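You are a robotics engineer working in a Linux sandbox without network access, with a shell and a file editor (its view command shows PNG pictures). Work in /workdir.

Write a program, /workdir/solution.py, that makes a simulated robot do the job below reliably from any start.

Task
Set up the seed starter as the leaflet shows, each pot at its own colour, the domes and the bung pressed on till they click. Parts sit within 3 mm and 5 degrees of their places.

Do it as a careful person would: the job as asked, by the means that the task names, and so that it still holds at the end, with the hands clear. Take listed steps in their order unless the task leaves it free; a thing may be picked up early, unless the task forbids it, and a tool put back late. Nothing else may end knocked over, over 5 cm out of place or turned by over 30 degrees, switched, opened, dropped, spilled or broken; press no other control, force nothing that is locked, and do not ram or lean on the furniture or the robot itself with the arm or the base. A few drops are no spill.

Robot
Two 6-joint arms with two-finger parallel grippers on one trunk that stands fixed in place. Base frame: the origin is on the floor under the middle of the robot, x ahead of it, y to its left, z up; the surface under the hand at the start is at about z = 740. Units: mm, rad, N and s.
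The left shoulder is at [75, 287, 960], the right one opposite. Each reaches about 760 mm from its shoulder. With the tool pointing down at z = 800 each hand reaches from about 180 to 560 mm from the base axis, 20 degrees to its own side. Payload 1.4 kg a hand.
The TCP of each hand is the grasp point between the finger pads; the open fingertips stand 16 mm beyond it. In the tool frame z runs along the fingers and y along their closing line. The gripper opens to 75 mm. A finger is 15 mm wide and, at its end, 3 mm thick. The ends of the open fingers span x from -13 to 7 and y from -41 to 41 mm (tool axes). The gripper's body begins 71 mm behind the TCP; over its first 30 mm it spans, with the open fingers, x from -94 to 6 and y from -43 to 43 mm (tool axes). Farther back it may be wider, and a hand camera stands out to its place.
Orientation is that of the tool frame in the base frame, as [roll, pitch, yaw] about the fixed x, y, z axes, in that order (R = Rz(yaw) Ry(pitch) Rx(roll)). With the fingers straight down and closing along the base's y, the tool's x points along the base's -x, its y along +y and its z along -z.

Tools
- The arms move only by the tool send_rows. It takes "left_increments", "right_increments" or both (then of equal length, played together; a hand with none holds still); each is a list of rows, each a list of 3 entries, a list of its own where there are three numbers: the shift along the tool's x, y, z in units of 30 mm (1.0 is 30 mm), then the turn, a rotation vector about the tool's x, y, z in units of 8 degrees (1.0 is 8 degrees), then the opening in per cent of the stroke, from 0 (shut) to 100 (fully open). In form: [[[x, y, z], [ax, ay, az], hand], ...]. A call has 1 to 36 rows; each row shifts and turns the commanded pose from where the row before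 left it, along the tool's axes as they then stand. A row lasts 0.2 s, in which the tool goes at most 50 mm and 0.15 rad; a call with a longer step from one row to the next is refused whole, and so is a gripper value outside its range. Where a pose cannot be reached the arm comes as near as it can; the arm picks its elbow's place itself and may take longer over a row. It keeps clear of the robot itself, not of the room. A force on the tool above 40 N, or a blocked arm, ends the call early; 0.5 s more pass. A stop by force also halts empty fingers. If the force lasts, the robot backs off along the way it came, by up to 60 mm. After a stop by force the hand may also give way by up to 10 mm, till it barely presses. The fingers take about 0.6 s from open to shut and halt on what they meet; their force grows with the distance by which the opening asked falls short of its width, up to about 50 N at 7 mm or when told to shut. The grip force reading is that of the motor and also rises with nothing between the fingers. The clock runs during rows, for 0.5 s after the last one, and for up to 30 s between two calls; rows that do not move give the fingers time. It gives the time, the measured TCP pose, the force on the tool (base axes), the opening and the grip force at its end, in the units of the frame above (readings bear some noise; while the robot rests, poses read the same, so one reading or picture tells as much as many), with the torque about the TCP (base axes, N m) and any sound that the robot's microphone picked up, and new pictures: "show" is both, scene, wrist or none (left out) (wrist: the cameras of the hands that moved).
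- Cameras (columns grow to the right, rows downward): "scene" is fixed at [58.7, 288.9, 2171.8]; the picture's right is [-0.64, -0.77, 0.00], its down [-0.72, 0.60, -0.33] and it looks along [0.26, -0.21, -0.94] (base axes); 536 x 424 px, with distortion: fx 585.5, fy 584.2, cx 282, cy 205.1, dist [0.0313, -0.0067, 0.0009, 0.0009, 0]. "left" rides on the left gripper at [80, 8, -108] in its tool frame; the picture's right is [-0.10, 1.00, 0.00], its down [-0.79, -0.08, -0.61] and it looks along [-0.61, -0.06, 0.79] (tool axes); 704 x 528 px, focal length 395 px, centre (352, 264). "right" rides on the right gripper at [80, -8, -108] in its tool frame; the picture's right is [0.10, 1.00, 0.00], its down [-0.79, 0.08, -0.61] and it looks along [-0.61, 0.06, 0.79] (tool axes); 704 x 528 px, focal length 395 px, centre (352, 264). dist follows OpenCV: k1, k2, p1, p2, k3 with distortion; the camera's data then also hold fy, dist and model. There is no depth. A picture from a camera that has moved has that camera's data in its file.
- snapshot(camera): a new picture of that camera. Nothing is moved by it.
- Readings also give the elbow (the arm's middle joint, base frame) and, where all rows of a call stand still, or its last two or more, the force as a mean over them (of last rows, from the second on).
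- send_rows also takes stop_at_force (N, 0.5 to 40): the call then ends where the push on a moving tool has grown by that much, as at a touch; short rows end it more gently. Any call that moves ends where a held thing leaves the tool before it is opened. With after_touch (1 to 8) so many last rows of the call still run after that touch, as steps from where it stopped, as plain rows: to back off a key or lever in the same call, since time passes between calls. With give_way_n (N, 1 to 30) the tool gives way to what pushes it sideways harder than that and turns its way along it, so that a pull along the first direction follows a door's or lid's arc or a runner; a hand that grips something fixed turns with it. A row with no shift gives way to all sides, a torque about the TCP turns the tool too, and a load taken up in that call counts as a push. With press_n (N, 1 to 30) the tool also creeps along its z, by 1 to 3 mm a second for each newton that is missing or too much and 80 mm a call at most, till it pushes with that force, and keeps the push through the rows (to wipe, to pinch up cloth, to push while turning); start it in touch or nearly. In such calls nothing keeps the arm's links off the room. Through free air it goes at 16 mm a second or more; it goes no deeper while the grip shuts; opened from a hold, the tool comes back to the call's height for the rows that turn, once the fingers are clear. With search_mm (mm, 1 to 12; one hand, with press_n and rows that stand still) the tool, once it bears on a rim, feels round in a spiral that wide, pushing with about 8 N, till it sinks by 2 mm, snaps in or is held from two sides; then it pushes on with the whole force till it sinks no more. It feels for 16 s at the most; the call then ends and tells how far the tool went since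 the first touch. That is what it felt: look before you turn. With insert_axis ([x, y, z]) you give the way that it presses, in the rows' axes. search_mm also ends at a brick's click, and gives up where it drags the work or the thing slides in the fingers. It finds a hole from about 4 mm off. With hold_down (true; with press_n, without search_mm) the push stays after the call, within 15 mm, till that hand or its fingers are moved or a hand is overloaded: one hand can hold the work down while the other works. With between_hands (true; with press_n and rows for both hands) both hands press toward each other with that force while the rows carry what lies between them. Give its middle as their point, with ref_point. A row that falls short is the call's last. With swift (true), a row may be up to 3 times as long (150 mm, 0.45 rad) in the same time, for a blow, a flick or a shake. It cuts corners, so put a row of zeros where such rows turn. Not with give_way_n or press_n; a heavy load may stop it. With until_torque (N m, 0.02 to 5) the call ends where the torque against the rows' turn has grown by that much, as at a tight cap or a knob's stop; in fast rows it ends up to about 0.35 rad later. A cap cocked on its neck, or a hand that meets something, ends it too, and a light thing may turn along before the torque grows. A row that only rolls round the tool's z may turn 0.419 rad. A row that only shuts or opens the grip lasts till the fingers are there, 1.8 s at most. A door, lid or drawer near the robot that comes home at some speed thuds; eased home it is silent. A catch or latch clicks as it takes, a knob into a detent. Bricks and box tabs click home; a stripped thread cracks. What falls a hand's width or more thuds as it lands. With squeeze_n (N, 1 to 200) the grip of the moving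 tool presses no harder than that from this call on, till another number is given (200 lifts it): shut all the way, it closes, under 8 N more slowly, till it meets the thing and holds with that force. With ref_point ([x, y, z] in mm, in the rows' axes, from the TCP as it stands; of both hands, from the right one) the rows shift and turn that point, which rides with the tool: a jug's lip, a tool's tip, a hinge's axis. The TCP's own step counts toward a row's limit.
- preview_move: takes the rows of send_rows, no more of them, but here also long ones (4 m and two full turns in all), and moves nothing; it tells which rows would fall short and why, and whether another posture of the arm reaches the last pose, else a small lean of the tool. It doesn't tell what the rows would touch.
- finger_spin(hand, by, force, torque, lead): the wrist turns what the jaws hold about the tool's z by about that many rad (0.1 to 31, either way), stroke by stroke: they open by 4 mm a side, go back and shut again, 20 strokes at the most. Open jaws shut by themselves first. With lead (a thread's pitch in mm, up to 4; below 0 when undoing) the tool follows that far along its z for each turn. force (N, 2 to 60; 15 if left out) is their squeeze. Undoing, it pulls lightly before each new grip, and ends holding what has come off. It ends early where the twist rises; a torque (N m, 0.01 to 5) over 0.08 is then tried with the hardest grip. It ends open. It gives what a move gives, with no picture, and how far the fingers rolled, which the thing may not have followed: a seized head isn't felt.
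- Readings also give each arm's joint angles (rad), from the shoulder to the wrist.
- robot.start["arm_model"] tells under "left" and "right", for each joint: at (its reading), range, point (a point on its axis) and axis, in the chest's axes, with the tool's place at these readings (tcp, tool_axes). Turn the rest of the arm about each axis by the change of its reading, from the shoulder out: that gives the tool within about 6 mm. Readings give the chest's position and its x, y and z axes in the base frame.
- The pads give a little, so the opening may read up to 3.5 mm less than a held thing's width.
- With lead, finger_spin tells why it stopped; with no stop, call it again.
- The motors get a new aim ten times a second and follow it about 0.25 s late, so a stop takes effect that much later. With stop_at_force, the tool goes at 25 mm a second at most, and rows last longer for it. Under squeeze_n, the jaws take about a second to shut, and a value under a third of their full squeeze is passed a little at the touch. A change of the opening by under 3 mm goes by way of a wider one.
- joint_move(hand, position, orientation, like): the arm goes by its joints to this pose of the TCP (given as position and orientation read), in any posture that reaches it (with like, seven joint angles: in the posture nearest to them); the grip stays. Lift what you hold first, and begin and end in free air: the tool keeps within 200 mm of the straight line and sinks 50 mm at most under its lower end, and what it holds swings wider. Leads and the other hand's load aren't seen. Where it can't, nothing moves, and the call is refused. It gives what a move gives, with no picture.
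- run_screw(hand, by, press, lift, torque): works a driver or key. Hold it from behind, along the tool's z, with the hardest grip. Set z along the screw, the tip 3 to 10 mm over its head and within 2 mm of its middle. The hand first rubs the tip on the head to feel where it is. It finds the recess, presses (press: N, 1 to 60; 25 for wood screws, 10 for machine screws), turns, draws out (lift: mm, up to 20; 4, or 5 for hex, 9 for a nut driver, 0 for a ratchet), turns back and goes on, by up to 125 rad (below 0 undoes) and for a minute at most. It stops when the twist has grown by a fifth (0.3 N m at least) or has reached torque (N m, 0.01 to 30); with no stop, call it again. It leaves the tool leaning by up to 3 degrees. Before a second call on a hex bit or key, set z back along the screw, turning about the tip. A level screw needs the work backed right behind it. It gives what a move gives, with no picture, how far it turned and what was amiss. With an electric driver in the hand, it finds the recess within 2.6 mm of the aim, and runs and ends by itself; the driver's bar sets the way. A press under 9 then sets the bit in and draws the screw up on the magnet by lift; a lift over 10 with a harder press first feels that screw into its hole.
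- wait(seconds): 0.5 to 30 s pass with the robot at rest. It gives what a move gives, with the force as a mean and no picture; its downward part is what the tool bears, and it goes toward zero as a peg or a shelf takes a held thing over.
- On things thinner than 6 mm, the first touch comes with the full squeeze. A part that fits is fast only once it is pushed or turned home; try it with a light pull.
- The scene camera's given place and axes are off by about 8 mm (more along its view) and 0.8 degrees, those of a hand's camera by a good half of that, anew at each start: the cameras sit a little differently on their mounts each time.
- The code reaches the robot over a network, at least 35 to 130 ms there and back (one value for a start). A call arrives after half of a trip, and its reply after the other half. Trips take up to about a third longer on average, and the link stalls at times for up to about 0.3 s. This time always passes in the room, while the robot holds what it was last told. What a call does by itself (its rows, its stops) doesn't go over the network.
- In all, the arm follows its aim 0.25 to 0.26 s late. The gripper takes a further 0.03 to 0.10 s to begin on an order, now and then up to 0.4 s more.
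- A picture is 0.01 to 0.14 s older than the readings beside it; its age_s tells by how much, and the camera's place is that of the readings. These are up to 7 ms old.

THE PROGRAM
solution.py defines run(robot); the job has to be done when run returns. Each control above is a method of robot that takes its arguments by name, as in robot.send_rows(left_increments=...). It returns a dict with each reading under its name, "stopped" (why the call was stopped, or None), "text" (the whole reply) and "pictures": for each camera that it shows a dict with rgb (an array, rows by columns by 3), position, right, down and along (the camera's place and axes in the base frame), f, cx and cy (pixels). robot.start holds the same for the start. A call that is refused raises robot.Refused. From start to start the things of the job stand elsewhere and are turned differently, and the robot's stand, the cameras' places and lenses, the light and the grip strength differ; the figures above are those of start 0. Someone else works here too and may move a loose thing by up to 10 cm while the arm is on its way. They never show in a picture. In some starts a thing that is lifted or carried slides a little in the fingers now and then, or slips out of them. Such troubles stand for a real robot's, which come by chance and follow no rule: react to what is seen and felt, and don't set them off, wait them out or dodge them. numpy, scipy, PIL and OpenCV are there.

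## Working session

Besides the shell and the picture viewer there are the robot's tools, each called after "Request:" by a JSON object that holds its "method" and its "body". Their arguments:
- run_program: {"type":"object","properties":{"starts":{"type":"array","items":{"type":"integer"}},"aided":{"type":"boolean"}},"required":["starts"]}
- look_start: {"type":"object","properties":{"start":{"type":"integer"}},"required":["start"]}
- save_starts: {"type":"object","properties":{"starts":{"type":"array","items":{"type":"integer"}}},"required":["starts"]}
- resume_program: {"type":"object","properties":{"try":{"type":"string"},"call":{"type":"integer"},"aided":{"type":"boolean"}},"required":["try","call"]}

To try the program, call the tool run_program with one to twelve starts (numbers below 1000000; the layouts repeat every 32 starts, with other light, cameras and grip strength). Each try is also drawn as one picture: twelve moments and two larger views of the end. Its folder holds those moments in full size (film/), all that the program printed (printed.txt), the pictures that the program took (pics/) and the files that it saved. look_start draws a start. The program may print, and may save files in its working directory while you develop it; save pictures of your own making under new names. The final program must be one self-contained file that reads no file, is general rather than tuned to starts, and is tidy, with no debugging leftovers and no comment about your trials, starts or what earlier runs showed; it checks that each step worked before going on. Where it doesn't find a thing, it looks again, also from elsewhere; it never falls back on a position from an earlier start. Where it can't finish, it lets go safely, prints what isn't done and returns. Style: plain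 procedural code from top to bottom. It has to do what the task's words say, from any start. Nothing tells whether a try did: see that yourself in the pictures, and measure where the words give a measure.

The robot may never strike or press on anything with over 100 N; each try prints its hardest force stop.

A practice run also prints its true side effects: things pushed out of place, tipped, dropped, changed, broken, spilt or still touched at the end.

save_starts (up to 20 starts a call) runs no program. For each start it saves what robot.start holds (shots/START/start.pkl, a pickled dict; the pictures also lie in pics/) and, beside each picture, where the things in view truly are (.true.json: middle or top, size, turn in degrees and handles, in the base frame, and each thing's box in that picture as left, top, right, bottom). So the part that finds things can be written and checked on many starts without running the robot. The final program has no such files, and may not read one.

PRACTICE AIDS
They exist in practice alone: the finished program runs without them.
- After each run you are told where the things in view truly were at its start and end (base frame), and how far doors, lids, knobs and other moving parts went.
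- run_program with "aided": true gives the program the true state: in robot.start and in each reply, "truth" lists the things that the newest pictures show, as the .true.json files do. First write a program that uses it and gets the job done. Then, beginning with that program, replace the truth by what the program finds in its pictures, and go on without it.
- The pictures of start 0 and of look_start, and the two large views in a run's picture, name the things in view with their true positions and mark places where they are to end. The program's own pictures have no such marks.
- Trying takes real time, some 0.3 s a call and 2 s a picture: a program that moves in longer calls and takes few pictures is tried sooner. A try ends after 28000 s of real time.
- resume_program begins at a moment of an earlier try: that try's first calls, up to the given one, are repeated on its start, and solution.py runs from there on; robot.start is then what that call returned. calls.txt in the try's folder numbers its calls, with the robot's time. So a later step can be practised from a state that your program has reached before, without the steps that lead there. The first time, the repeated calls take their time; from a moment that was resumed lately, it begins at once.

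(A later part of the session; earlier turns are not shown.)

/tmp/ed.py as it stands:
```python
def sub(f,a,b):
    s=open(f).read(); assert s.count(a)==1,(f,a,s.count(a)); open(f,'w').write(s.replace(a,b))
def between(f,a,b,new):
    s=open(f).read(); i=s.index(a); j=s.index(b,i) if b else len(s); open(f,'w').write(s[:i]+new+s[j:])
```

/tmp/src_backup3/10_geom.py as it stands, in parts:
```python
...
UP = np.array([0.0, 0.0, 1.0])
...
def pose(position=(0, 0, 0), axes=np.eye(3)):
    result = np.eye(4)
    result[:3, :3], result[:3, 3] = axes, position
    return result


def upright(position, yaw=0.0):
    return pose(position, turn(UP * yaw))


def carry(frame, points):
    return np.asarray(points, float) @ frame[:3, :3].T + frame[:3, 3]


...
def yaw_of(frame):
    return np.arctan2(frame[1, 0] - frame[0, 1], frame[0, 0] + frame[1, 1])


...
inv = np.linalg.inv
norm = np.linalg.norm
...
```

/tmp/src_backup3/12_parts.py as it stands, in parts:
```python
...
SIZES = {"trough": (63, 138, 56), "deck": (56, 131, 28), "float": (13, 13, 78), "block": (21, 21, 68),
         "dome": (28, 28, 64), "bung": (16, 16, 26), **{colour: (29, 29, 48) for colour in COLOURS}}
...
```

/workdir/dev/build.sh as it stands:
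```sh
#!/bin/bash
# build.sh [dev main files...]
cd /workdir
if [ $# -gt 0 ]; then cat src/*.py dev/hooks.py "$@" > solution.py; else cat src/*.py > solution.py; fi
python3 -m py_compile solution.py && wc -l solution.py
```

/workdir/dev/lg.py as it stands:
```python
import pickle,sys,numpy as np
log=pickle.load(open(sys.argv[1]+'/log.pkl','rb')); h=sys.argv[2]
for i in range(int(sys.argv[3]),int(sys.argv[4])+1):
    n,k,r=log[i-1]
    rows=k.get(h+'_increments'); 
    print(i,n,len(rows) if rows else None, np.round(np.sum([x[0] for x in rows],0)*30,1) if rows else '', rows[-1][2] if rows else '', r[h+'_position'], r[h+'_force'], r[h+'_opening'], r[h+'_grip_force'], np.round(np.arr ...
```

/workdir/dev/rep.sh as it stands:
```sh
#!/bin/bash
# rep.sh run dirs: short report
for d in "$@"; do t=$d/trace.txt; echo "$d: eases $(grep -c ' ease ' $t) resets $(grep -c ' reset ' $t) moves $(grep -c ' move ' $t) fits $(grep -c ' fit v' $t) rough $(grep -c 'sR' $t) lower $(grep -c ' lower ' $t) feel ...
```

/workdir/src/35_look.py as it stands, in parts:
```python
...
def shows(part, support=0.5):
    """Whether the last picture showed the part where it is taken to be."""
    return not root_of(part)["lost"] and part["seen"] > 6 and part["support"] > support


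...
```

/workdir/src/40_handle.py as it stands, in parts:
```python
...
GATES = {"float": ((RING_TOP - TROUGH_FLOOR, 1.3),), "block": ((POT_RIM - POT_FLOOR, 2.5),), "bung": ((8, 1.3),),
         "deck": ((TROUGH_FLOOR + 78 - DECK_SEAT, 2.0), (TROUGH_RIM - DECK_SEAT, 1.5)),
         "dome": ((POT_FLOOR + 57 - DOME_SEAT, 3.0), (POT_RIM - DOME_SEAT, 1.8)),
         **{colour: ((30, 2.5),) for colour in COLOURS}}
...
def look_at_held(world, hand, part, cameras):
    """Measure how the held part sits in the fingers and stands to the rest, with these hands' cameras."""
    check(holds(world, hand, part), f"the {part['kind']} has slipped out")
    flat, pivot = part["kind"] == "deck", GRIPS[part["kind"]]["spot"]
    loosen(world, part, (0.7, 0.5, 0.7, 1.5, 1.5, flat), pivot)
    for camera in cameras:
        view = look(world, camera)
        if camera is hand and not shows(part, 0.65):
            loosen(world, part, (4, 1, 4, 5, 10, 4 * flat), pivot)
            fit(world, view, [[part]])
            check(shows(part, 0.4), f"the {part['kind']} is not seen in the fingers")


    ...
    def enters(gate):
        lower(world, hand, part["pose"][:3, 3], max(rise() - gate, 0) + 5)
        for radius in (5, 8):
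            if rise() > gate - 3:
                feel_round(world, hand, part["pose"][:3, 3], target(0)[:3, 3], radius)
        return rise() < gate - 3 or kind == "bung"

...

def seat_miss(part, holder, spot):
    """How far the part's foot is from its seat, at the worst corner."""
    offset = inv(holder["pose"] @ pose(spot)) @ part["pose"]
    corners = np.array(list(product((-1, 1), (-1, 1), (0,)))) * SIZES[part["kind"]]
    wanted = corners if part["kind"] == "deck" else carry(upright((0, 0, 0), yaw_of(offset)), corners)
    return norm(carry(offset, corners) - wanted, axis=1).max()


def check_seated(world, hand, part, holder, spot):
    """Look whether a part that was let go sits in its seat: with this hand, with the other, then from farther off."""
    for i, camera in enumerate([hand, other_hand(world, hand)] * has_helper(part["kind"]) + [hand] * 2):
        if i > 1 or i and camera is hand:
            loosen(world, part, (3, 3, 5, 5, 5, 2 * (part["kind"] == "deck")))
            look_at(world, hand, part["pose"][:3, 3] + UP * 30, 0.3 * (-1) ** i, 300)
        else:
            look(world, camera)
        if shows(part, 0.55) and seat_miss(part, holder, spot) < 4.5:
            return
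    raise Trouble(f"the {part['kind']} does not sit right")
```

```bash
cd /workdir; cp -r src /tmp/src_backup4; dev/rep.sh runs/029*; show(){ awk -v a=$2 -v b=$3 '{ if ($1+0>0) c=$1+0; if (c>=a && c<=b) print }' runs/$1/trace.txt | cut -c1-210; }; echo; show 029_start8 203 216; python3 dev/lg.py runs/029_start8 right 205 210; echo; show 029_start6 226 250;  echo; show 029_start5 74 105
```

```text
runs/029_start4: eases 84 resets 36 moves 92 fits 113 rough 30 lower 16 feel 3 slid 1 found 1 maxseat 2.8 3.5 
runs/029_start5: eases 106 resets 28 moves 96 fits 121 rough 29 lower 18 feel 8 slid 0 found 1 maxseat 3.9 5.8 
runs/029_start6: eases 93 resets 49 moves 97 fits 121 rough 34 lower 18 feel 9 slid 2 found 2 maxseat 4.5 7.0 
runs/029_start7: eases 94 resets 45 moves 93 fits 111 rough 24 lower 16 feel 3 slid 0 found 0 maxseat 2.4 2.4 
runs/029_start8: eases 81 resets 39 moves 95 fits 115 rough 28 lower 16 feel 2 slid 0 found 1 maxseat 2.4 3.0 
runs/029_start9: eases 87 resets 23 moves 92 fits 111 rough 24 lower 16 feel 3 slid 0 found 0 maxseat 2.7 3.6 

 203 ease right [ 1.6  0.9 -0.5] -> [ 0.5  0.4 -0.7] [-0.6  1.8  0.5] ...+.- F [-1.5, 0.6, -0.7]
  fit v204_right 0.4s trough:0.97/56/1.0 deck:0.85/6/1.1
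 206 set_grip 0 F [-1.5, -0.1, -0.1] open 39.9 gf 6.3 elb 1.81 dz -0.8
   call 207 send_rows stopped in row 5 (right hand): the held thing left the tool; the commanded pose is now the measured one ['stopped in row 5 (right hand): the held thing left the tool; the commanded pose is
 208 reset right [  2.5 -20.1  -5.9   5.5  -0.1  -0.1]
Trying again: the right arm was stopped on its way.
TRUTH block [535.0, -227.0, 782.0] tilt 0 yaw -45.0 off by 88
 210 set_grip 70 F [-1.3, -0.1, 0.7] open 69.7 gf 0.1 elb 1.77 dz -0.3
 211 move right [ 407. -249.  973.] err [0.8 0.3 1.7] [ 0.  -0.1 -0.2] elb 1.54
  fit v212_right 0.3s trough:0.97/103/2.0 deck:0.38/91/2.1 orange:0.80/39/2.1 blue:0.92/75/2.1 float:1.00/22/2.0
  find_in block 3 0.1s [ 532.  -230.9  748. ] True 0.96 88 -> [ 530.7 -227.1  748. ] False 0.95 FOUND
 grip block 3 right lean 37 yaw 0.15 0.1s
 213 move right [ 525. -228.  883.] err [ 1.2 -0.1  3.3] [-0.3 -0.5  0.2] elb 1.74
  fit v214_right 0.2s trough:1.00/64/3.0 deck:0.93/11/3.0
 215 move right [ 525. -228.  851.] err [ 1.  -0.   0.4] [-0.1 -0.3 -0.1] elb 1.80
  fit v216_right 0.2s trough:0.99/62/0.7 deck:0.82/9/0.7
205 send_rows 1 [-2.6  0.5  0. ] 93.33333333333333 [533.9, -229.8, 809.0] [2.3, 0.0, -0.8] 69.8 0.1 [0.154 0.611 1.813 0.11  1.59  0.   ] None None 380.2
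206 send_rows 2 [0. 0. 0.] 0.0 [533.7, -230.0, 808.1] [-1.5, -0.1, -0.1] 39.9 6.3 [0.154 0.611 1.815 0.108 1.592 0.   ] None None 383.6
207 send_rows 5 [-26.7  -0.7 -30.1] 0.0 [535.3, -231.1, 839.7] [0.0, -0.1, -1.0] 24.3 0.1 [0.152 0.552 1.772 0.206 1.592 0.   ] stopped in row 5 (right hand): the held thing left the tool; the commanded pose is now the measured one None 385.8
208 joint_move None   [535.3, -231.0, 839.5] [-0.5, 0.4, 0.6] 12.5 0.0 [0.152 0.552 1.772 0.206 1.592 0.   ] None None 386.5
209 send_rows 1 [-2.7  0.  -0.4] 0.0 [536.6, -230.1, 840.1] [2.9, 0.0, 0.7] 0.0 41.1 [0.154 0.552 1.772 0.201 1.592 0.002] None None 387.3
210 send_rows 2 [0. 0. 0.] 93.33333333333333 [536.4, -230.3, 839.9] [-1.3, -0.1, 0.7] 69.7 0.1 [0.152 0.552 1.772 0.202 1.592 0.   ] None None 388.6

 227 move right [546.  91. 914.] err [ 0.7 -0.4  1.4] [-0.  -0.2  0. ] elb 0.61
  fit v228_right 0.3s trough:0.95/40/3.0 deck:0.79/42/2.7 purple:0.95/68/3.6 orange:1.00/51/2.9 block 2:0.74/35/3.6 block 3:0.90/82/0.1
  fit v229_left 0.6s trough:0.93/114/1.0 deck:0.43/102/0.9 purple:0.87/58/0.8 orange:0.95/72/0.9 blue:1.00/57/1.0 block 2:0.85/29/0.6 float:0.95/17/1.0 block 3:0.87/44/1.2
  held block 3 change [-0.1 -0.   0.1] [0.1 0.1 0. ] open 39.9 
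 231 reset right [  5.6 -10.6 -18.5  -4.4  -8.1   9.1]
 231 move right [546.  91. 896.] err [-2.1 -3.5 -4.4] [-0.4  0.3  0.1] elb 0.77
 232 ease block 3 [-3.9 -4.9  8.6] -> [-0.8 -0.6  1.3] [ 0.3  1.  -0.7] .+.--+ F [2.8, 2.7, 0.0]
 233 lower 13.3 moved [ -3.1  -2.7 -16.3] dq [  0.3  31.1 -10.9   9.4   2.1  -1. ] F [-3.5, -2.4, -0.6]
 234 ease block 3 [-2.2 -1.9 22. ] -> [0.5 0.3 0.7] [-0.5  1.7 -0.7] .++-.. F [-0.8, -0.8, 0.6]
 235 ease block 3 [ 0.6  0.4 17.3] -> [-0.1  2.1  1.6] [-0.7  2.  -0.6] +++-+. F [-6.8, -5.2, 0.9]
  fit v236_right 1.1sR trough:0.84/94/0.6 deck:0.30/57/0.5 purple:0.96/37/0.5 orange:0.84/71/0.5 blue:0.85/120/0.7 block 2:1.00/13/0.7 block 3:0.63/29/0.3
  fit v236_rightx 0.2sR block 3:0.69/30/4.6
  fit v237_left 0.9sR trough:0.91/92/0.0 deck:0.28/84/0.1 purple:0.90/59/0.0 orange:0.86/39/0.1 blue:1.00/9/0.1 block 1:0.37/11/0.1 block 2:0.88/29/0.4 block 3:0.94/10/0.7
  find_in block 1 0.0s [ 533.6 -318.   748.1] False 0.37 11 -> [ 533.6 -318.   748.1] False 0.37 
  held block 3 change [ 0.5  0.  -0.3] [-0.3 -6.  -0. ] open 39.9 SLID
  seat miss 7.0 block 3 [2.8 6.  0.4] rot [ 2.8 -3.7 61.7] 0.94/10
  vs truth: block 3 [ 2.2  1.2 -0.2] tilt 4.0/1; orange [1.  0.5 0. ] tilt 0.5/0
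Trying again: the block is not down in its seat.
== checkpoint held237 call 237 time 445.2 real 466
 239 reset right [ -2.5 -17.3  48.6 -18.2  -5.9  -6.7]
 239 move right [547.  92. 914.] err [-5.6 -4.1 15.4] [ 2.8 -3.5 -0.1] elb 0.46
  fit v240_right 0.9sR trough:0.98/44/5.0 deck:0.69/37/4.8 purple:0.96/64/5.1 orange:0.97/58/5.0 block 2:0.65/30/5.1 block 3:0.81/83/4.5
  fit v241_left 0.6s trough:0.92/107/0.1 deck:0.38/102/0.1 purple:0.88/59/0.1 orange:0.98/72/0.2 blue:0.95/57/0.1 block 2:0.90/29/0.2 float:0.95/17/0.2 block 3:0.96/38/1.0
  held block 3 change [-0.7 -0.   0.5] [0.2 5.5 0. ] open 39.9 SLID
 243 reset right [ -1.7  27.6 -30.4  15.6  -0.4  -7. ]
 243 move right [546.  92. 896.] err [-1.3  0.7 -6. ] [-0.1  0.1  0.2] elb 0.67
 244 ease block 3 [-2.9 -0.5  7. ] -> [-0.4  0.4  0.3] [-0.9  0.4  0.7] .+---- F [-4.0, -3.1, 0.3]
 245 lower 12.3 moved [ -1.5  -2.2 -11.6] dq [-0.7 21.6 -6.   4.4  1.6 -0. ] F [-3.0, -2.7, 0.7]
 246 ease block 3 [-0.2 -0.5 22. ] -> [0.6 1.1 0.9] [-1.4  1.2  0.5] .+.-.+ F [-2.7, -1.7, 0.9]
 248 reset right [  1.5   8.2  18.6 -30.2   1.6  -7.1]
 248 ease block 3 [ 0.7  1.2 21. ] -> [1.2 0.5 9.6] [-1.3  0.8  0.7] .-+-.- F [0.1, 0.2, -0.7]
 249 ease block 3 [1.2 0.5 9.6] -> [0.7 0.4 2.1] [-1.4  1.3  0.5] .+--.+ F [-0.9, 0.0, 1.6]
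  fit v250_right 1.0sR trough:0.81/92/1.3 deck:0.36/57/1.4 purple:0.98/36/1.1 orange:0.63/72/1.3 blue:0.87/119/1.4 block 2:1.00/13/1.2 block 3:0.63/30/0.5
  fit v250_rightx 0.2sR block 3:0.64/32/3.2
  fit v251_left 1.2sR trough:0.93/92/0.1 deck:0.25/84/0.2 purple:0.88/59/0.1 orange:0.83/37/0.2 blue:0.94/7/0.2 block 1:0.31/11/0.3 block 2:0.90/29/0.2 block 3:0.92/9/0.9
  find_in block 1 0.1s [ 533.7 -318.   748.1] False 0.31 11 -> [ 533.7 -318.   748.1] False 0.31 
  held block 3 change [-0.4  0.2  0.9] [2.8 1.6 0.1] open 39.9 
  seat miss 4.5 block 3 [-2.3  1.2  1.7] rot [ 0.6  4.1 63. ] 0.92/9
  vs truth: block 3 [0.9 0.8 0.2] tilt 4.3/3; orange [ 1.1 -0.4  0.1] tilt 0.5/0

 75 ease deck [-4.4  1.2 -4.7] -> [ 3.2 -1.6  4.6] [-0.1 -1.2  0.2] .--.+. F [6.1, -3.0, 0.4]
 76 ease deck [ 3.2 -1.6  4.6] -> [-0.5  0.1  0.1] [ 0.2 -0.3  0.1] .+++.. F [2.5, -0.8, 0.1]
 77 lower 12.1 moved [ -4.3   1.5 -12.6] dq [ 1.  20.8  8.8 -0.1  0.   0.3] F [2.1, -1.2, -0.3]
 79 reset left [ -1.4 -32.9  21.9 -30.4  -1.5  -1.1]
 79 ease deck [-5.2  1.8 17.6] -> [-2.6  0.1 -2.7] [0.5 0.4 0.1] .-+-.+ F [-4.6, 2.6, -1.9]
  fit v080_left 0.9sR trough:0.32/68/2.8 float:1.00/29/3.7 deck:0.82/416/0.1
  find_in trough 0.3s [549.1  68.3 740. ] False 0.32 68 -> [549.1  68.3 740. ] False 0.32 
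  fit v081_right 0.6s trough:0.90/117/0.2 orange:0.37/32/0.2 float:0.97/22/0.2 deck:0.85/247/0.8
  find_in orange 0.1s [467.1 461.9 747.9] False 0.37 32 -> [467.1 461.9 747.9] False 0.37 
  held deck change [-0.  0.  0.] [-0. -0.  0.] open 15.6 
 82 ease deck [-2.5  1.7 -4.4] -> [ 3.6 -0.5  1.4] [-0.1 -1.2  0.6] ----.+ F [8.1, -4.1, -1.5]
 83 ease deck [ 3.6 -0.5  1.4] -> [-1.1 -0.2 -1.9] [-0.1 -0.   0.2] .+++-- F [-3.1, 0.9, -1.8]
 84 lower 10.1 moved [-1.8  0.5 -5.1] dq [ 1.6  8.5  3.9 -1.7  3.3  1.8] F [-5.5, 2.7, 0.0]
 85 feel 5 [-0.7 -0.9  8. ] -> [-0.9 -0.7  4.8] F [-3.3, 2.1, 0.7]
 86 ease deck [-0.9 -0.7  6.8] -> [ 0.7 -1.3  6.5] [-0.2 -0.2 -0.2] ...--- F [0.4, 0.3, 1.4]
 87 ease deck [ 0.7 -1.3  6.5] -> [ 0.7 -0.8  6.5] [-0.1 -0.2 -0. ] ....++ F [-5.3, 2.8, 0.7]
 88 ease deck [ 0.7 -0.8  6.5] -> [ 1.1 -1.5  6.2] [-0.3 -0.3 -0.1] ...--. F [-1.6, 1.2, 0.6]
 89 ease deck [ 1.1 -1.5  6.2] -> [ 1.7 -0.9  5.9] [-0.2 -0.3 -0.1] ....+- F [-1.8, 1.2, 0.5]
  fit v090_left 0.3s trough:0.85/150/1.8 float:1.00/35/1.3 deck:0.92/369/0.3
  fit v091_right 1.1sR trough:0.92/143/0.5 orange:0.53/31/0.6 blue:0.39/37/0.6 float:1.00/24/0.4 deck:0.68/201/0.5
  find_in blue 0.0s [465.8 371.5 748.3] False 0.39 37 -> [465.8 371.5 748.3] False 0.39 
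  held deck change [-0.1  0.1  0.2] [0.5 3.  0.1] open 15.6 
  seat miss 5.8 deck [-0.2 -0.6  3. ] rot [0.1 2.5 0.2] 0.68/201
  vs truth: deck [-2.5  1.7 -0.1] tilt 2.6/3 yaw 0.2; trough [-2.9  1.3 -0. ] tilt 0.1/0 yaw 0.0
Trying again: the deck is not down in its seat.
== checkpoint held91 call 91 time 183.1 real 192
 92 move left [537.  65. 868.] err [ 1.7 -0.8 -1.2] [-0.4  0.2  0.1] elb 0.79
  fit v093_left 0.3s trough:1.00/61/3.0 block 1:0.00/10/3.2 float:0.33/3/3.1 deck:0.89/426/0.1
  fit v094_right 0.4s trough:0.92/142/0.2 float:0.98/33/0.2 deck:0.91/246/0.6
  held deck change [ 0.  -0.1  0. ] [ 0.  -0.1  0. ] open 15.6 
 95 ease deck [-3.3  0.3 12.7] -> [-1.1  0.7 -3.2] [ 0.4  0.4 -0.1] .-+-+- F [7.9, -3.2, 0.0]
  fit v096_left 0.3s trough:0.98/58/0.8 dome 3:0.44/39/0.3 deck:0.91/426/0.0
  find_in dome 3 0.3s [ 619.1 -228.9  748. ] False 0.44 39 -> [ 619.1 -228.9  748. ] False 0.44 
  fit v097_right 0.4s trough:0.91/133/0.1 float:1.00/22/0.1 deck:0.89/244/0.2
  held deck change [-0.  0.  0.] [-0.  0. -0.] open 15.6 
 98 lower 7.9 moved [-1.7  1.3 -6.5] dq [-1.3 10.3  5.9 -2.3 -1.9 -0.1] F [-8.0, 3.8, -1.4]
 100 reset left [ -1.5 -19.   18.5 -31.5  -1.1   0.1]
 100 ease deck [-3.9  2.  19.4] -> [-2.5  0.3 -3. ] [ 0.3  0.9 -0.2] +++-.. F [-1.1, 1.1, -0.6]
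  fit v101_left 0.3s trough:0.89/62/0.9 float:0.96/27/0.8 deck:0.85/417/0.1
  fit v102_right 1.3sR trough:0.91/118/0.4 orange:0.37/31/0.4 blue:0.45/37/0.4 float:0.89/22/0.4 deck:0.75/245/0.6
  find_in orange 0.0s [466.8 462.  747.9] False 0.37 31 -> [466.8 462.  747.9] False 0.37 
  find_in blue 0.0s [465.6 371.6 748.3] False 0.45 37 -> [465.6 371.6 748.3] False 0.45 
  held deck change [-0.1  0.   0. ] [-0.   0.1  0. ] open 15.6 
 103 ease deck [-2.2  1.  -2.7] -> [ 1.5 -2.4  0.6] [-0.1 -0.1 -0.2] +---++ F [5.8, -1.7, -2.4]
 104 ease deck [ 1.5 -2.4  0.6] -> [-0.9  1.4 -0.2] [ 0.2  0.7 -0. ] -..+-- F [-2.5, 1.4, -1.8]
 105 ease deck [-0.9  1.4 -0.2] -> [ 0.6 -1.3 -1.3] [-0.1  0.3 -0.1] +.+--+ F [-2.9, 0.8, -1.5]
```

```bash
cd /workdir; python3 - <<'E'
exec(open('/tmp/ed.py').read())
f='src/40_handle.py'
between(f,'def seat_miss','def check_seated','''def seat_miss(part, holder, spot):
    """How far the part is from its seat, at the worst corner on the level where it enters."""
    kind, offset = part["kind"], inv(holder["pose"] @ pose(spot)) @ part["pose"]
    corners = np.array(list(product((-1, 1), (-1, 1), (0,)))) * SIZES[kind] + UP * GATES[kind][-1][0]
    wanted = corners if kind == "deck" else carry(upright((0, 0, 0), yaw_of(offset)), corners)
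    return norm(carry(offset, corners) - wanted, axis=1).max()


''')
sub(f,'not shows(part, 0.65)','not shows(part, 0.58)')
E
dev/build.sh dev/trace.py; grep -h "SLID\|FOUND" runs/029*/trace.txt | cut -c1-200; grep -h "seat miss" runs/029*/trace.txt | awk '{k=$4; n[k]++; s[k]+=$3; if($3>m[k])m[k]=$3} END{for(k in n) print k,n[k],s[k]/n[k],m[k]}'
```

```text
1647 solution.py
  find_in bung 0.2s [500.   0. 748.] True 0.0 0 -> [ 446.9 -287.6  747. ] False 0.96 FOUND
  held block 3 change [-1.1  0.  -3.2] [ 0.1 -0.5 -0. ] open 39.9 SLID
  find_in deck 0.4s [588.1 372.5 748. ] True 0.14 510 -> [551.3 388.5 749.1] False 0.98 FOUND
  find_in block 2 0.1s [ 539.4 -148.   748.1] False 0.27 15 -> [ 539.3 -148.3  747.4] False 0.80 FOUND
  find_in deck 0.7s [578.9 381.5 748. ] True 0.15 513 -> [549.  375.7 748. ] False 0.96 FOUND
  held block 3 change [ 0.5  0.  -0.3] [-0.3 -6.  -0. ] open 39.9 SLID
  held block 3 change [-0.7 -0.   0.5] [0.2 5.5 0. ] open 39.9 SLID
  find_in block 3 0.1s [ 532.  -230.9  748. ] True 0.96 88 -> [ 530.7 -227.1  748. ] False 0.95 FOUND
orange 12 1.76667 3.5
block 37 1.97027 7.0
purple 12 2.01667 3.9
deck 13 1.76154 5.8
blue 12 1.51667 3.0
float 12 0.891667 1.4
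```

Request:
{"method": "run_program", "body": {"starts": [10,11,12,13,14,15,16,17,18,19], "aided": true}}

```text
start 10: the program ran to its end; ended at 737 s after 417 calls; force stops 0; side effects: none; picture: runs/030_start10/film.png
truly, at the start (base frame, mm): seed starter trough middle [546.0, 65.0, 768.0], turned -87.0 degrees; water level float middle [443.0, -182.0, 787.0], turned -92.0 degrees; seed starter deck middle [587.0, 365.0, 762.0], turned -90.0 degrees; purple starter pot middle [463.0, 275.0, 772.0], turned -90.0 degrees; compost block middle [529.0, -145.0, 782.0], turned -92.0 degrees; orange starter pot middle [463.0, 455.0, 772.0], turned -90.0 degrees; compost block middle [526.0, -230.0, 782.0], turned -42.0 degrees; blue starter pot middle [463.0, 365.0, 772.0], turned -90.0 degrees; compost block middle [523.0, -315.0, 782.0], turned 8.0 degrees; seedling dome middle [617.0, -149.0, 780.0], turned -92.0 degrees; seedling dome middle [614.0, -234.0, 780.0], turned -92.0 degrees; seedling dome middle [611.0, -319.0, 780.0], turned -92.0 degrees; filler bung middle [440.0, -272.0, 761.0], turned -92.0 degrees; orange t-shirt middle [271.0, 611.0, 751.0], its own corners (two of the hem, then the upper outer ends) [[390.0, 635.0, 753.0], [388.0, 570.0, 749.0], [302.0, 541.0, 749.0], [303.0, 684.0, 751.0]], the middle of its top edge [396.0, 614.0, 748.0], 27% lying open; seed pot board middle [535.0, 365.0, 744.0], turned -90.0 degrees
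truly, at the end (base frame, mm): seed starter trough middle [546.0, 66.0, 768.0], turned -87.0 degrees; water level float middle [570.0, -39.0, 787.0], turned -82.0 degrees; seed starter deck middle [546.0, 66.0, 802.0], turned -87.0 degrees; purple starter pot middle [533.0, 161.0, 788.0], turned -109.0 degrees; compost block middle [532.0, 162.0, 802.0], turned -87.0 degrees; orange starter pot middle [536.0, 94.0, 788.0], turned -136.0 degrees; compost block middle [536.0, 93.0, 802.0], turned -9.0 degrees; blue starter pot middle [539.0, 29.0, 788.0], turned -129.0 degrees; compost block middle [538.0, 30.0, 802.0], turned 60.0 degrees; seedling dome middle [533.0, 161.0, 830.0], turned -72.0 degrees; seedling dome middle [536.0, 94.0, 830.0], turned -53.0 degrees; seedling dome middle [539.0, 29.0, 830.0], turned -55.0 degrees; filler bung middle [523.0, -40.0, 799.0], turned -57.0 degrees; orange t-shirt middle [271.0, 611.0, 751.0], its own corners (two of the hem, then the upper outer ends) [[390.0, 635.0, 753.0], [388.0, 570.0, 749.0], [302.0, 541.0, 749.0], [303.0, 684.0, 751.0]], the middle of its top edge [396.0, 614.0, 748.0], 27% lying open; seed pot board middle [535.0, 365.0, 744.0], turned -90.0 degrees; seed dome board middle [526.0, -230.0, 747.0], turned -92.0 degrees
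414 The seed starter is set up.
417 real time 889

start 11: the program ran to its end; ended at 745 s after 401 calls; force stops 0; side effects: none; picture: runs/030_start11/film.png
truly, at the start (base frame, mm): seed starter trough middle [551.0, 60.0, 768.0], turned -86.0 degrees; water level float middle [450.0, -185.0, 787.0], turned -90.0 degrees; seed starter deck middle [590.0, 389.0, 762.0], turned -86.0 degrees; purple starter pot middle [473.0, 289.0, 772.0], turned -86.0 degrees; compost block middle [535.0, -145.0, 782.0], turned -90.0 degrees; orange starter pot middle [459.0, 469.0, 772.0], turned -86.0 degrees; compost block middle [535.0, -230.0, 782.0], turned -40.0 degrees; blue starter pot middle [466.0, 379.0, 772.0], turned -86.0 degrees; compost block middle [535.0, -315.0, 782.0], turned 10.0 degrees; seedling dome middle [623.0, -145.0, 780.0], turned -90.0 degrees; seedling dome middle [623.0, -230.0, 780.0], turned -90.0 degrees; seedling dome middle [623.0, -315.0, 780.0], turned -90.0 degrees; filler bung middle [450.0, -275.0, 761.0], turned -90.0 degrees; seed pot board middle [538.0, 385.0, 744.0], turned -86.0 degrees; seed dome board middle [535.0, -230.0, 747.0], turned -90.0 degrees
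truly, at the end (base frame, mm): seed starter trough middle [552.0, 60.0, 768.0], turned -86.0 degrees; water level float middle [579.0, -43.0, 787.0], turned -79.0 degrees; seed starter deck middle [552.0, 60.0, 802.0], turned -86.0 degrees; purple starter pot middle [538.0, 154.0, 788.0], turned -120.0 degrees; compost block middle [537.0, 155.0, 802.0], turned -65.0 degrees; orange starter pot middle [543.0, 89.0, 788.0], turned -129.0 degrees; compost block middle [543.0, 88.0, 802.0], turned -7.0 degrees; blue starter pot middle [547.0, 23.0, 788.0], turned -127.0 degrees; compost block middle [548.0, 24.0, 802.0], turned 47.0 degrees; seedling dome middle [538.0, 154.0, 830.0], turned -62.0 degrees; seedling dome middle [543.0, 89.0, 830.0], turned -45.0 degrees; seedling dome middle [547.0, 23.0, 830.0], turned -52.0 degrees; filler bung middle [531.0, -47.0, 799.0], turned -66.0 degrees; orange t-shirt middle [271.0, 611.0, 751.0], its own corners (two of the hem, then the upper outer ends) [[390.0, 635.0, 753.0], [388.0, 570.0, 749.0], [302.0, 541.0, 749.0], [303.0, 684.0, 751.0]], the middle of its top edge [396.0, 614.0, 748.0], 27% lying open; seed pot board middle [538.0, 385.0, 744.0], turned -86.0 degrees; seed dome board middle [535.0, -230.0, 747.0], turned -90.0 degrees
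398 The seed starter is set up.
401 real time 863

start 12: the program ran to its end; ended at 739 s after 385 calls; force stops 0; side effects: none; picture: runs/030_start12/film.png
truly, at the start (base frame, mm): seed starter trough middle [528.0, 62.0, 768.0], turned -86.0 degrees; water level float middle [450.0, -185.0, 787.0], turned -90.0 degrees; seed starter deck middle [578.0, 378.0, 762.0], turned -87.0 degrees; purple starter pot middle [459.0, 281.0, 772.0], turned -87.0 degrees; compost block middle [535.0, -145.0, 782.0], turned -90.0 degrees; orange starter pot middle [450.0, 461.0, 772.0], turned -87.0 degrees; compost block middle [535.0, -230.0, 782.0], turned -40.0 degrees; blue starter pot middle [454.0, 371.0, 772.0], turned -87.0 degrees; compost block middle [535.0, -315.0, 782.0], turned 10.0 degrees; seedling dome middle [623.0, -145.0, 780.0], turned -90.0 degrees; seedling dome middle [623.0, -230.0, 780.0], turned -90.0 degrees; seedling dome middle [623.0, -315.0, 780.0], turned -90.0 degrees; filler bung middle [450.0, -275.0, 761.0], turned -90.0 degrees; seed pot board middle [526.0, 375.0, 744.0], turned -87.0 degrees
truly, at the end (base frame, mm): seed starter trough middle [528.0, 62.0, 768.0], turned -86.0 degrees; water level float middle [555.0, -41.0, 787.0], turned -68.0 degrees; seed starter deck middle [528.0, 62.0, 802.0], turned -86.0 degrees; purple starter pot middle [514.0, 156.0, 788.0], turned -130.0 degrees; compost block middle [514.0, 157.0, 802.0], turned -74.0 degrees; orange starter pot middle [518.0, 91.0, 788.0], turned -135.0 degrees; compost block middle [518.0, 91.0, 802.0], turned -9.0 degrees; blue starter pot middle [524.0, 25.0, 788.0], turned -125.0 degrees; compost block middle [525.0,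 24.0, 802.0], turned 47.0 degrees; seedling dome middle [514.0, 156.0, 830.0], turned -59.0 degrees; seedling dome middle [518.0, 91.0, 830.0], turned -58.0 degrees; seedling dome middle [524.0, 25.0, 830.0], turned -48.0 degrees; filler bung middle [509.0, -45.0, 799.0], turned -46.0 degrees; orange t-shirt middle [271.0, 611.0, 751.0], its own corners (two of the hem, then the upper outer ends) [[390.0, 635.0, 753.0], [388.0, 570.0, 749.0], [302.0, 541.0, 749.0], [303.0, 684.0, 751.0]], the middle of its top edge [396.0, 614.0, 748.0], 27% lying open; seed pot board middle [526.0, 375.0, 744.0], turned -87.0 degrees; seed dome board middle [535.0, -230.0, 747.0], turned -90.0 degrees
383 The seed starter is set up.
385 real time 821

start 13: the program ran to its end; ended at 725 s after 386 calls; force stops 0; side effects: none; picture: runs/030_start13/film.png
truly, at the start (base frame, mm): seed starter trough middle [529.0, 62.0, 768.0], turned -92.0 degrees; water level float middle [441.0, -180.0, 787.0], turned -93.0 degrees; seed starter deck middle [590.0, 375.0, 762.0], turned -87.0 degrees; purple starter pot middle [472.0, 277.0, 772.0], turned -87.0 degrees; compost block middle [528.0, -146.0, 782.0], turned -93.0 degrees; orange starter pot middle [461.0, 457.0, 772.0], turned -87.0 degrees; compost block middle [523.0, -231.0, 782.0], turned -43.0 degrees; blue starter pot middle [466.0, 367.0, 772.0], turned -87.0 degrees; compost block middle [518.0, -315.0, 782.0], turned 7.0 degrees; seedling dome middle [616.0, -151.0, 780.0], turned -93.0 degrees; seedling dome middle [611.0, -236.0, 780.0], turned -93.0 degrees; seedling dome middle [605.0, -321.0, 780.0], turned -93.0 degrees; filler bung middle [435.0, -270.0, 761.0], turned -93.0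 degrees; seed dome board middle [523.0, -231.0, 747.0], turned -93.0 degrees; seed pot board middle [538.0, 372.0, 744.0], turned -87.0 degrees
truly, at the end (base frame, mm): seed starter trough middle [529.0, 62.0, 768.0], turned -92.0 degrees; water level float middle [546.0, -43.0, 787.0], turned -82.0 degrees; seed starter deck middle [530.0, 61.0, 802.0], turned -92.0 degrees; purple starter pot middle [525.0, 157.0, 788.0], turned -131.0 degrees; compost block middle [523.0, 158.0, 802.0], turned -70.0 degrees; orange starter pot middle [524.0, 92.0, 788.0], turned -143.0 degrees; compost block middle [524.0, 92.0, 802.0], turned -12.0 degrees; blue starter pot middle [520.0, 24.0, 788.0], turned -130.0 degrees; compost block middle [519.0, 24.0, 802.0], turned 44.0 degrees; seedling dome middle [525.0, 157.0, 830.0], turned -64.0 degrees; seedling dome middle [524.0, 92.0, 830.0], turned -59.0 degrees; seedling dome middle [520.0, 24.0, 830.0], turned -56.0 degrees; filler bung middle [499.0, -43.0, 799.0], turned -47.0 degrees; seed pot board middle [538.0, 372.0, 744.0], turned -87.0 degrees; seed dome board middle [523.0, -231.0, 747.0], turned -93.0 degrees
384 The seed starter is set up.
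386 real time 890

start 14: the program ran to its end; ended at 740 s after 407 calls; force stops 0; side effects: none; picture: runs/030_start14/film.png
truly, at the start (base frame, mm): seed starter trough middle [536.0, 66.0, 768.0], turned -87.0 degrees; water level float middle [445.0, -205.0, 787.0], turned -84.0 degrees; seed starter deck middle [573.0, 376.0, 762.0], turned -91.0 degrees; purple starter pot middle [448.0, 288.0, 772.0], turned -91.0 degrees; compost block middle [526.0, -156.0, 782.0], turned -84.0 degrees; orange starter pot middle [450.0, 468.0, 772.0], turned -91.0 degrees; compost block middle [534.0, -241.0, 782.0], turned -34.0 degrees; blue starter pot middle [449.0, 378.0, 772.0], turned -91.0 degrees; compost block middle [543.0, -325.0, 782.0], turned 16.0 degrees; seedling dome middle [613.0, -147.0, 780.0], turned -84.0 degrees; seedling dome middle [622.0, -232.0, 780.0], turned -84.0 degrees; seedling dome middle [631.0, -316.0, 780.0], turned -84.0 degrees; filler bung middle [455.0, -294.0, 761.0], turned -84.0 degrees; seed pot board middle [521.0, 377.0, 744.0], turned -91.0 degrees; seed dome board middle [534.0, -241.0, 747.0], turned -84.0 degrees
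truly, at the end (base frame, mm): seed starter trough middle [536.0, 66.0, 768.0], turned -87.0 degrees; water level float middle [561.0, -37.0, 787.0], turned -62.0 degrees; seed starter deck middle [536.0, 67.0, 802.0], turned -87.0 degrees; purple starter pot middle [523.0, 161.0, 788.0], turned -131.0 degrees; compost block middle [522.0, 162.0, 802.0], turned -34.0 degrees; orange starter pot middle [527.0, 95.0, 788.0], turned -148.0 degrees; compost block middle [528.0, 95.0, 802.0], turned 5.0 degrees; blue starter pot middle [529.0, 29.0, 788.0], turned -133.0 degrees; compost block middle [530.0, 29.0, 802.0], turned 53.0 degrees; seedling dome middle [523.0, 161.0, 830.0], turned -53.0 degrees; seedling dome middle [527.0, 95.0, 830.0], turned -51.0 degrees; seedling dome middle [529.0, 29.0, 830.0], turned -48.0 degrees; filler bung middle [513.0, -39.0, 799.0], turned -44.0 degrees; orange t-shirt middle [271.0, 611.0, 751.0], its own corners (two of the hem, then the upper outer ends) [[390.0, 635.0, 753.0], [388.0, 570.0, 749.0], [302.0, 541.0, 749.0], [303.0, 684.0, 751.0]], the middle of its top edge [396.0, 614.0, 748.0], 27% lying open; seed pot board middle [521.0, 377.0, 744.0], turned -91.0 degrees; seed dome board middle [534.0, -241.0, 747.0], turned -84.0 degrees
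404 The seed starter is set up.
407 real time 871

start 15: the program ran to its end; ended at 719 s after 400 calls; force stops 0; side effects: none; picture: runs/030_start15/film.png
truly, at the start (base frame, mm): seed starter trough middle [539.0, 58.0, 768.0], turned -94.0 degrees; water level float middle [450.0, -203.0, 787.0], turned -88.0 degrees; seed starter deck middle [591.0, 371.0, 762.0], turned -87.0 degrees; purple starter pot middle [472.0, 275.0, 772.0], turned -87.0 degrees; compost block middle [533.0, -159.0, 782.0], turned -88.0 degrees; orange starter pot middle [463.0, 455.0, 772.0], turned -87.0 degrees; compost block middle [537.0, -244.0, 782.0], turned -38.0 degrees; blue starter pot middle [467.0, 365.0, 772.0], turned -87.0 degrees; compost block middle [540.0, -329.0, 782.0], turned 12.0 degrees; seedling dome middle [621.0, -156.0, 780.0], turned -88.0 degrees; seedling dome middle [625.0, -241.0, 780.0], turned -88.0 degrees; seedling dome middle [628.0, -326.0, 780.0], turned -88.0 degrees; filler bung middle [454.0, -293.0, 761.0], turned -88.0 degrees; orange t-shirt middle [271.0, 611.0, 751.0], its own corners (two of the hem, then the upper outer ends) [[390.0, 635.0, 753.0], [388.0, 570.0, 749.0], [302.0, 541.0, 749.0], [303.0, 684.0, 751.0]], the middle of its top edge [396.0, 614.0, 748.0], 27% lying open; seed pot board middle [539.0, 368.0, 744.0], turned -87.0 degrees; seed dome board middle [537.0, -244.0, 747.0], turned -88.0 degrees
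truly, at the end (base frame, mm): seed starter trough middle [539.0, 58.0, 768.0], turned -94.0 degrees; water level float middle [551.0, -49.0, 787.0], turned -79.0 degrees; seed starter deck middle [540.0, 57.0, 802.0], turned -94.0 degrees; purple starter pot middle [540.0, 152.0, 788.0], turned -139.0 degrees; compost block middle [540.0, 153.0, 802.0], turned -61.0 degrees; orange starter pot middle [534.0, 85.0, 788.0], turned -136.0 degrees; compost block middle [534.0, 86.0, 802.0], turned -3.0 degrees; blue starter pot middle [530.0, 21.0, 788.0], turned -135.0 degrees; compost block middle [531.0, 21.0, 802.0], turned 50.0 degrees; seedling dome middle [540.0, 152.0, 830.0], turned -59.0 degrees; seedling dome middle [534.0, 85.0, 830.0], turned -53.0 degrees; seedling dome middle [530.0, 21.0, 830.0], turned -51.0 degrees; filler bung middle [504.0, -46.0, 799.0], turned -59.0 degrees; orange t-shirt middle [271.0, 611.0, 751.0], its own corners (two of the hem, then the upper outer ends) [[390.0, 635.0, 753.0], [388.0, 570.0, 749.0], [302.0, 541.0, 749.0], [303.0, 684.0, 751.0]], the middle of its top edge [396.0, 614.0, 748.0], 27% lying open; seed pot board middle [539.0, 368.0, 744.0], turned -87.0 degrees; seed dome board middle [537.0, -244.0, 747.0], turned -88.0 degrees
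112 TRUTH orange [541.0, 413.0, 772.0] tilt 0 yaw -91.0 off by 89
113 Trying again: the orange is not where it was.
398 The seed starter is set up.
400 real time 866

start 16: the program ran to its end; ended at 784 s after 414 calls; force stops 0; side effects: none; picture: runs/030_start16/film.png
truly, at the start (base frame, mm): seed starter trough middle [541.0, 64.0, 768.0], turned -95.0 degrees; water level float middle [446.0, -193.0, 787.0], turned -86.0 degrees; seed starter deck middle [568.0, 378.0, 762.0], turned -91.0 degrees; purple starter pot middle [444.0, 289.0, 772.0], turned -91.0 degrees; compost block middle [528.0, -148.0, 782.0], turned -86.0 degrees; orange starter pot middle [445.0, 469.0, 772.0], turned -91.0 degrees; compost block middle [534.0, -233.0, 782.0], turned -36.0 degrees; blue starter pot middle [444.0, 379.0, 772.0], turned -91.0 degrees; compost block middle [539.0, -317.0, 782.0], turned 14.0 degrees; seedling dome middle [616.0, -142.0, 780.0], turned -86.0 degrees; seedling dome middle [621.0, -227.0, 780.0], turned -86.0 degrees; seedling dome middle [627.0, -312.0, 780.0], turned -86.0 degrees; filler bung middle [452.0, -283.0, 761.0], turned -86.0 degrees; seed dome board middle [534.0, -233.0, 747.0], turned -86.0 degrees
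truly, at the end (base frame, mm): seed starter trough middle [541.0, 64.0, 768.0], turned -95.0 degrees; water level float middle [552.0, -43.0, 787.0], turned -74.0 degrees; seed starter deck middle [541.0, 63.0, 802.0], turned -95.0 degrees; purple starter pot middle [542.0, 158.0, 788.0], turned -164.0 degrees; compost block middle [541.0, 159.0, 802.0], turned -70.0 degrees; orange starter pot middle [536.0, 93.0, 788.0], turned -157.0 degrees; compost block middle [536.0, 93.0, 802.0], turned -8.0 degrees; blue starter pot middle [529.0, 27.0, 788.0], turned -147.0 degrees; compost block middle [529.0, 26.0, 802.0], turned 30.0 degrees; seedling dome middle [542.0, 158.0, 830.0], turned -80.0 degrees; seedling dome middle [536.0, 93.0, 830.0], turned -55.0 degrees; seedling dome middle [529.0, 27.0, 830.0], turned -58.0 degrees; filler bung middle [504.0, -39.0, 799.0], turned -60.0 degrees; orange t-shirt middle [271.0, 611.0, 751.0], its own corners (two of the hem, then the upper outer ends) [[390.0, 635.0, 753.0], [388.0, 570.0, 749.0], [302.0, 541.0, 749.0], [303.0, 684.0, 751.0]], the middle of its top edge [396.0, 614.0, 748.0], 27% lying open; seed pot board middle [516.0, 378.0, 744.0], turned -91.0 degrees; seed dome board middle [534.0, -233.0, 747.0], turned -86.0 degrees
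340 TRUTH dome [570.0, -241.0, 780.0] tilt 0 yaw -85.0 off by 89
341 Trying again: the dome is not where it was.
412 The seed starter is set up.
414 real time 927

start 17: the program ran to its end; ended at 706 s after 392 calls; force stops 0; side effects: none; picture: runs/030_start17/film.png
truly, at the start (base frame, mm): seed starter trough middle [552.0, 56.0, 768.0], turned -92.0 degrees; water level float middle [450.0, -185.0, 787.0], turned -90.0 degrees; seed starter deck middle [585.0, 385.0, 762.0], turned -87.0 degrees; purple starter pot middle [465.0, 289.0, 772.0], turned -87.0 degrees; compost block middle [535.0, -145.0, 782.0], turned -90.0 degrees; orange starter pot middle [456.0, 469.0, 772.0], turned -87.0 degrees; compost block middle [535.0, -230.0, 782.0], turned -40.0 degrees; blue starter pot middle [461.0, 379.0, 772.0], turned -87.0 degrees; compost block middle [535.0, -315.0, 782.0], turned 10.0 degrees; seedling dome middle [623.0, -145.0, 780.0], turned -90.0 degrees; seedling dome middle [623.0, -230.0, 780.0], turned -90.0 degrees; seedling dome middle [623.0, -315.0, 780.0], turned -90.0 degrees; filler bung middle [450.0, -275.0, 761.0], turned -90.0 degrees; seed pot board middle [533.0, 382.0, 744.0], turned -87.0 degrees; seed dome board middle [535.0, -230.0, 747.0], turned -90.0 degrees
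truly, at the end (base frame, mm): seed starter trough middle [552.0, 56.0, 768.0], turned -92.0 degrees; water level float middle [568.0, -50.0, 787.0], turned -80.0 degrees; seed starter deck middle [553.0, 57.0, 802.0], turned -92.0 degrees; purple starter pot middle [549.0, 151.0, 788.0], turned -133.0 degrees; compost block middle [550.0, 151.0, 802.0], turned -64.0 degrees; orange starter pot middle [546.0, 85.0, 788.0], turned -146.0 degrees; compost block middle [545.0, 85.0, 802.0], turned 6.0 degrees; blue starter pot middle [544.0, 19.0, 788.0], turned -135.0 degrees; compost block middle [544.0, 20.0, 802.0], turned 49.0 degrees; seedling dome middle [549.0, 151.0, 830.0], turned -61.0 degrees; seedling dome middle [546.0, 85.0, 830.0], turned -60.0 degrees; seedling dome middle [544.0, 19.0, 830.0], turned -53.0 degrees; filler bung middle [522.0, -47.0, 799.0], turned -63.0 degrees; orange t-shirt middle [271.0, 611.0, 751.0], its own corners (two of the hem, then the upper outer ends) [[390.0, 635.0, 753.0], [388.0, 570.0, 749.0], [302.0, 541.0, 749.0], [303.0, 684.0, 751.0]], the middle of its top edge [396.0, 614.0, 748.0], 27% lying open; seed pot board middle [533.0, 382.0, 744.0], turned -87.0 degrees; seed dome board middle [535.0, -230.0, 747.0], turned -90.0 degrees
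87 TRUTH block [535.0, -145.0, 782.0] tilt 0 yaw -90.0 off by 90
390 The seed starter is set up.
392 real time 809

start 18: the program ran to its end; ended at 758 s after 416 calls; force stops 0; side effects: none; picture: runs/030_start18/film.png
truly, at the start (base frame, mm): seed starter trough middle [549.0, 55.0, 768.0], turned -86.0 degrees; water level float middle [440.0, -194.0, 787.0], turned -87.0 degrees; seed starter deck middle [590.0, 362.0, 762.0], turned -89.0 degrees; purple starter pot middle [468.0, 268.0, 772.0], turned -89.0 degrees; compost block middle [523.0, -150.0, 782.0], turned -87.0 degrees; orange starter pot middle [464.0, 448.0, 772.0], turned -89.0 degrees; compost block middle [527.0, -235.0, 782.0], turned -37.0 degrees; blue starter pot middle [466.0, 358.0, 772.0], turned -89.0 degrees; compost block middle [531.0, -320.0, 782.0], turned 13.0 degrees; seedling dome middle [611.0, -146.0, 780.0], turned -87.0 degrees; seedling dome middle [615.0, -231.0, 780.0], turned -87.0 degrees; seedling dome middle [619.0, -316.0, 780.0], turned -87.0 degrees; filler bung middle [445.0, -284.0, 761.0], turned -87.0 degrees; seed pot board middle [538.0, 360.0, 744.0], turned -89.0 degrees
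truly, at the end (base frame, mm): seed starter trough middle [549.0, 55.0, 768.0], turned -86.0 degrees; water level float middle [576.0, -49.0, 787.0], turned -75.0 degrees; seed starter deck middle [550.0, 54.0, 802.0], turned -86.0 degrees; purple starter pot middle [536.0, 149.0, 788.0], turned -120.0 degrees; compost block middle [537.0, 150.0, 802.0], turned -59.0 degrees; orange starter pot middle [541.0, 83.0, 788.0], turned -131.0 degrees; compost block middle [540.0, 83.0, 802.0], turned -12.0 degrees; blue starter pot middle [545.0, 18.0, 788.0], turned -127.0 degrees; compost block middle [544.0, 18.0, 802.0], turned 49.0 degrees; seedling dome middle [536.0, 149.0, 830.0], turned -59.0 degrees; seedling dome middle [541.0, 83.0, 830.0], turned -55.0 degrees; seedling dome middle [545.0, 18.0, 830.0], turned -52.0 degrees; filler bung middle [528.0, -52.0, 799.0], turned -44.0 degrees; orange t-shirt middle [271.0, 611.0, 751.0], its own corners (two of the hem, then the upper outer ends) [[390.0, 635.0, 753.0], [388.0, 570.0, 749.0], [302.0, 541.0, 749.0], [303.0, 684.0, 751.0]], the middle of its top edge [396.0, 614.0, 748.0], 27% lying open; seed pot board middle [538.0, 360.0, 744.0], turned -89.0 degrees; seed dome board middle [527.0, -235.0, 747.0], turned -87.0 degrees
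31 TRUTH block [485.0, -170.0, 782.0] tilt 0 yaw -86.0 off by 43
413 The seed starter is set up.
416 real time 899

start 19: the program ran to its end; ended at 735 s after 393 calls; force stops 0; side effects: none; picture: runs/030_start19/film.png
truly, at the start (base frame, mm): seed starter trough middle [531.0, 62.0, 768.0], turned -83.0 degrees; water level float middle [450.0, -185.0, 787.0], turned -90.0 degrees; seed starter deck middle [572.0, 369.0, 762.0], turned -93.0 degrees; purple starter pot middle [443.0, 286.0, 772.0], turned -93.0 degrees; compost block middle [535.0, -145.0, 782.0], turned -90.0 degrees; orange starter pot middle [452.0, 465.0, 772.0], turned -93.0 degrees; compost block middle [535.0, -230.0, 782.0], turned -40.0 degrees; blue starter pot middle [448.0, 376.0, 772.0], turned -93.0 degrees; compost block middle [535.0, -315.0, 782.0], turned 10.0 degrees; seedling dome middle [623.0, -145.0, 780.0], turned -90.0 degrees; seedling dome middle [623.0, -230.0, 780.0], turned -90.0 degrees; seedling dome middle [623.0, -315.0, 780.0], turned -90.0 degrees; filler bung middle [450.0, -275.0, 761.0], turned -90.0 degrees; seed pot board middle [520.0, 372.0, 744.0], turned -93.0 degrees
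truly, at the end (base frame, mm): seed starter trough middle [531.0, 62.0, 768.0], turned -83.0 degrees; water level float middle [562.0, -41.0, 787.0], turned -79.0 degrees; seed starter deck middle [530.0, 61.0, 802.0], turned -83.0 degrees; purple starter pot middle [511.0, 153.0, 788.0], turned -139.0 degrees; compost block middle [511.0, 152.0, 802.0], turned -63.0 degrees; orange starter pot middle [519.0, 89.0, 788.0], turned -141.0 degrees; compost block middle [527.0, 23.0, 802.0], turned -12.0 degrees; blue starter pot middle [526.0, 23.0, 788.0], turned -134.0 degrees; compost block middle [520.0, 90.0, 802.0], turned 87.0 degrees; seedling dome middle [511.0, 153.0, 830.0], turned -60.0 degrees; seedling dome middle [519.0, 89.0, 830.0], turned -58.0 degrees; seedling dome middle [526.0, 23.0, 830.0], turned -53.0 degrees; filler bung middle [515.0, -47.0, 799.0], turned -38.0 degrees; orange t-shirt middle [271.0, 611.0, 751.0], its own corners (two of the hem, then the upper outer ends) [[390.0, 635.0, 753.0], [388.0, 570.0, 749.0], [302.0, 541.0, 749.0], [303.0, 684.0, 751.0]], the middle of its top edge [396.0, 614.0, 748.0], 27% lying open; seed pot board middle [520.0, 372.0, 744.0], turned -93.0 degrees; seed dome board middle [535.0, -230.0, 747.0], turned -90.0 degrees
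103 TRUTH block [535.0, -230.0, 782.0] tilt 0 yaw -40.0 off by 84
391 The seed starter is set up.
393 real time 905
```

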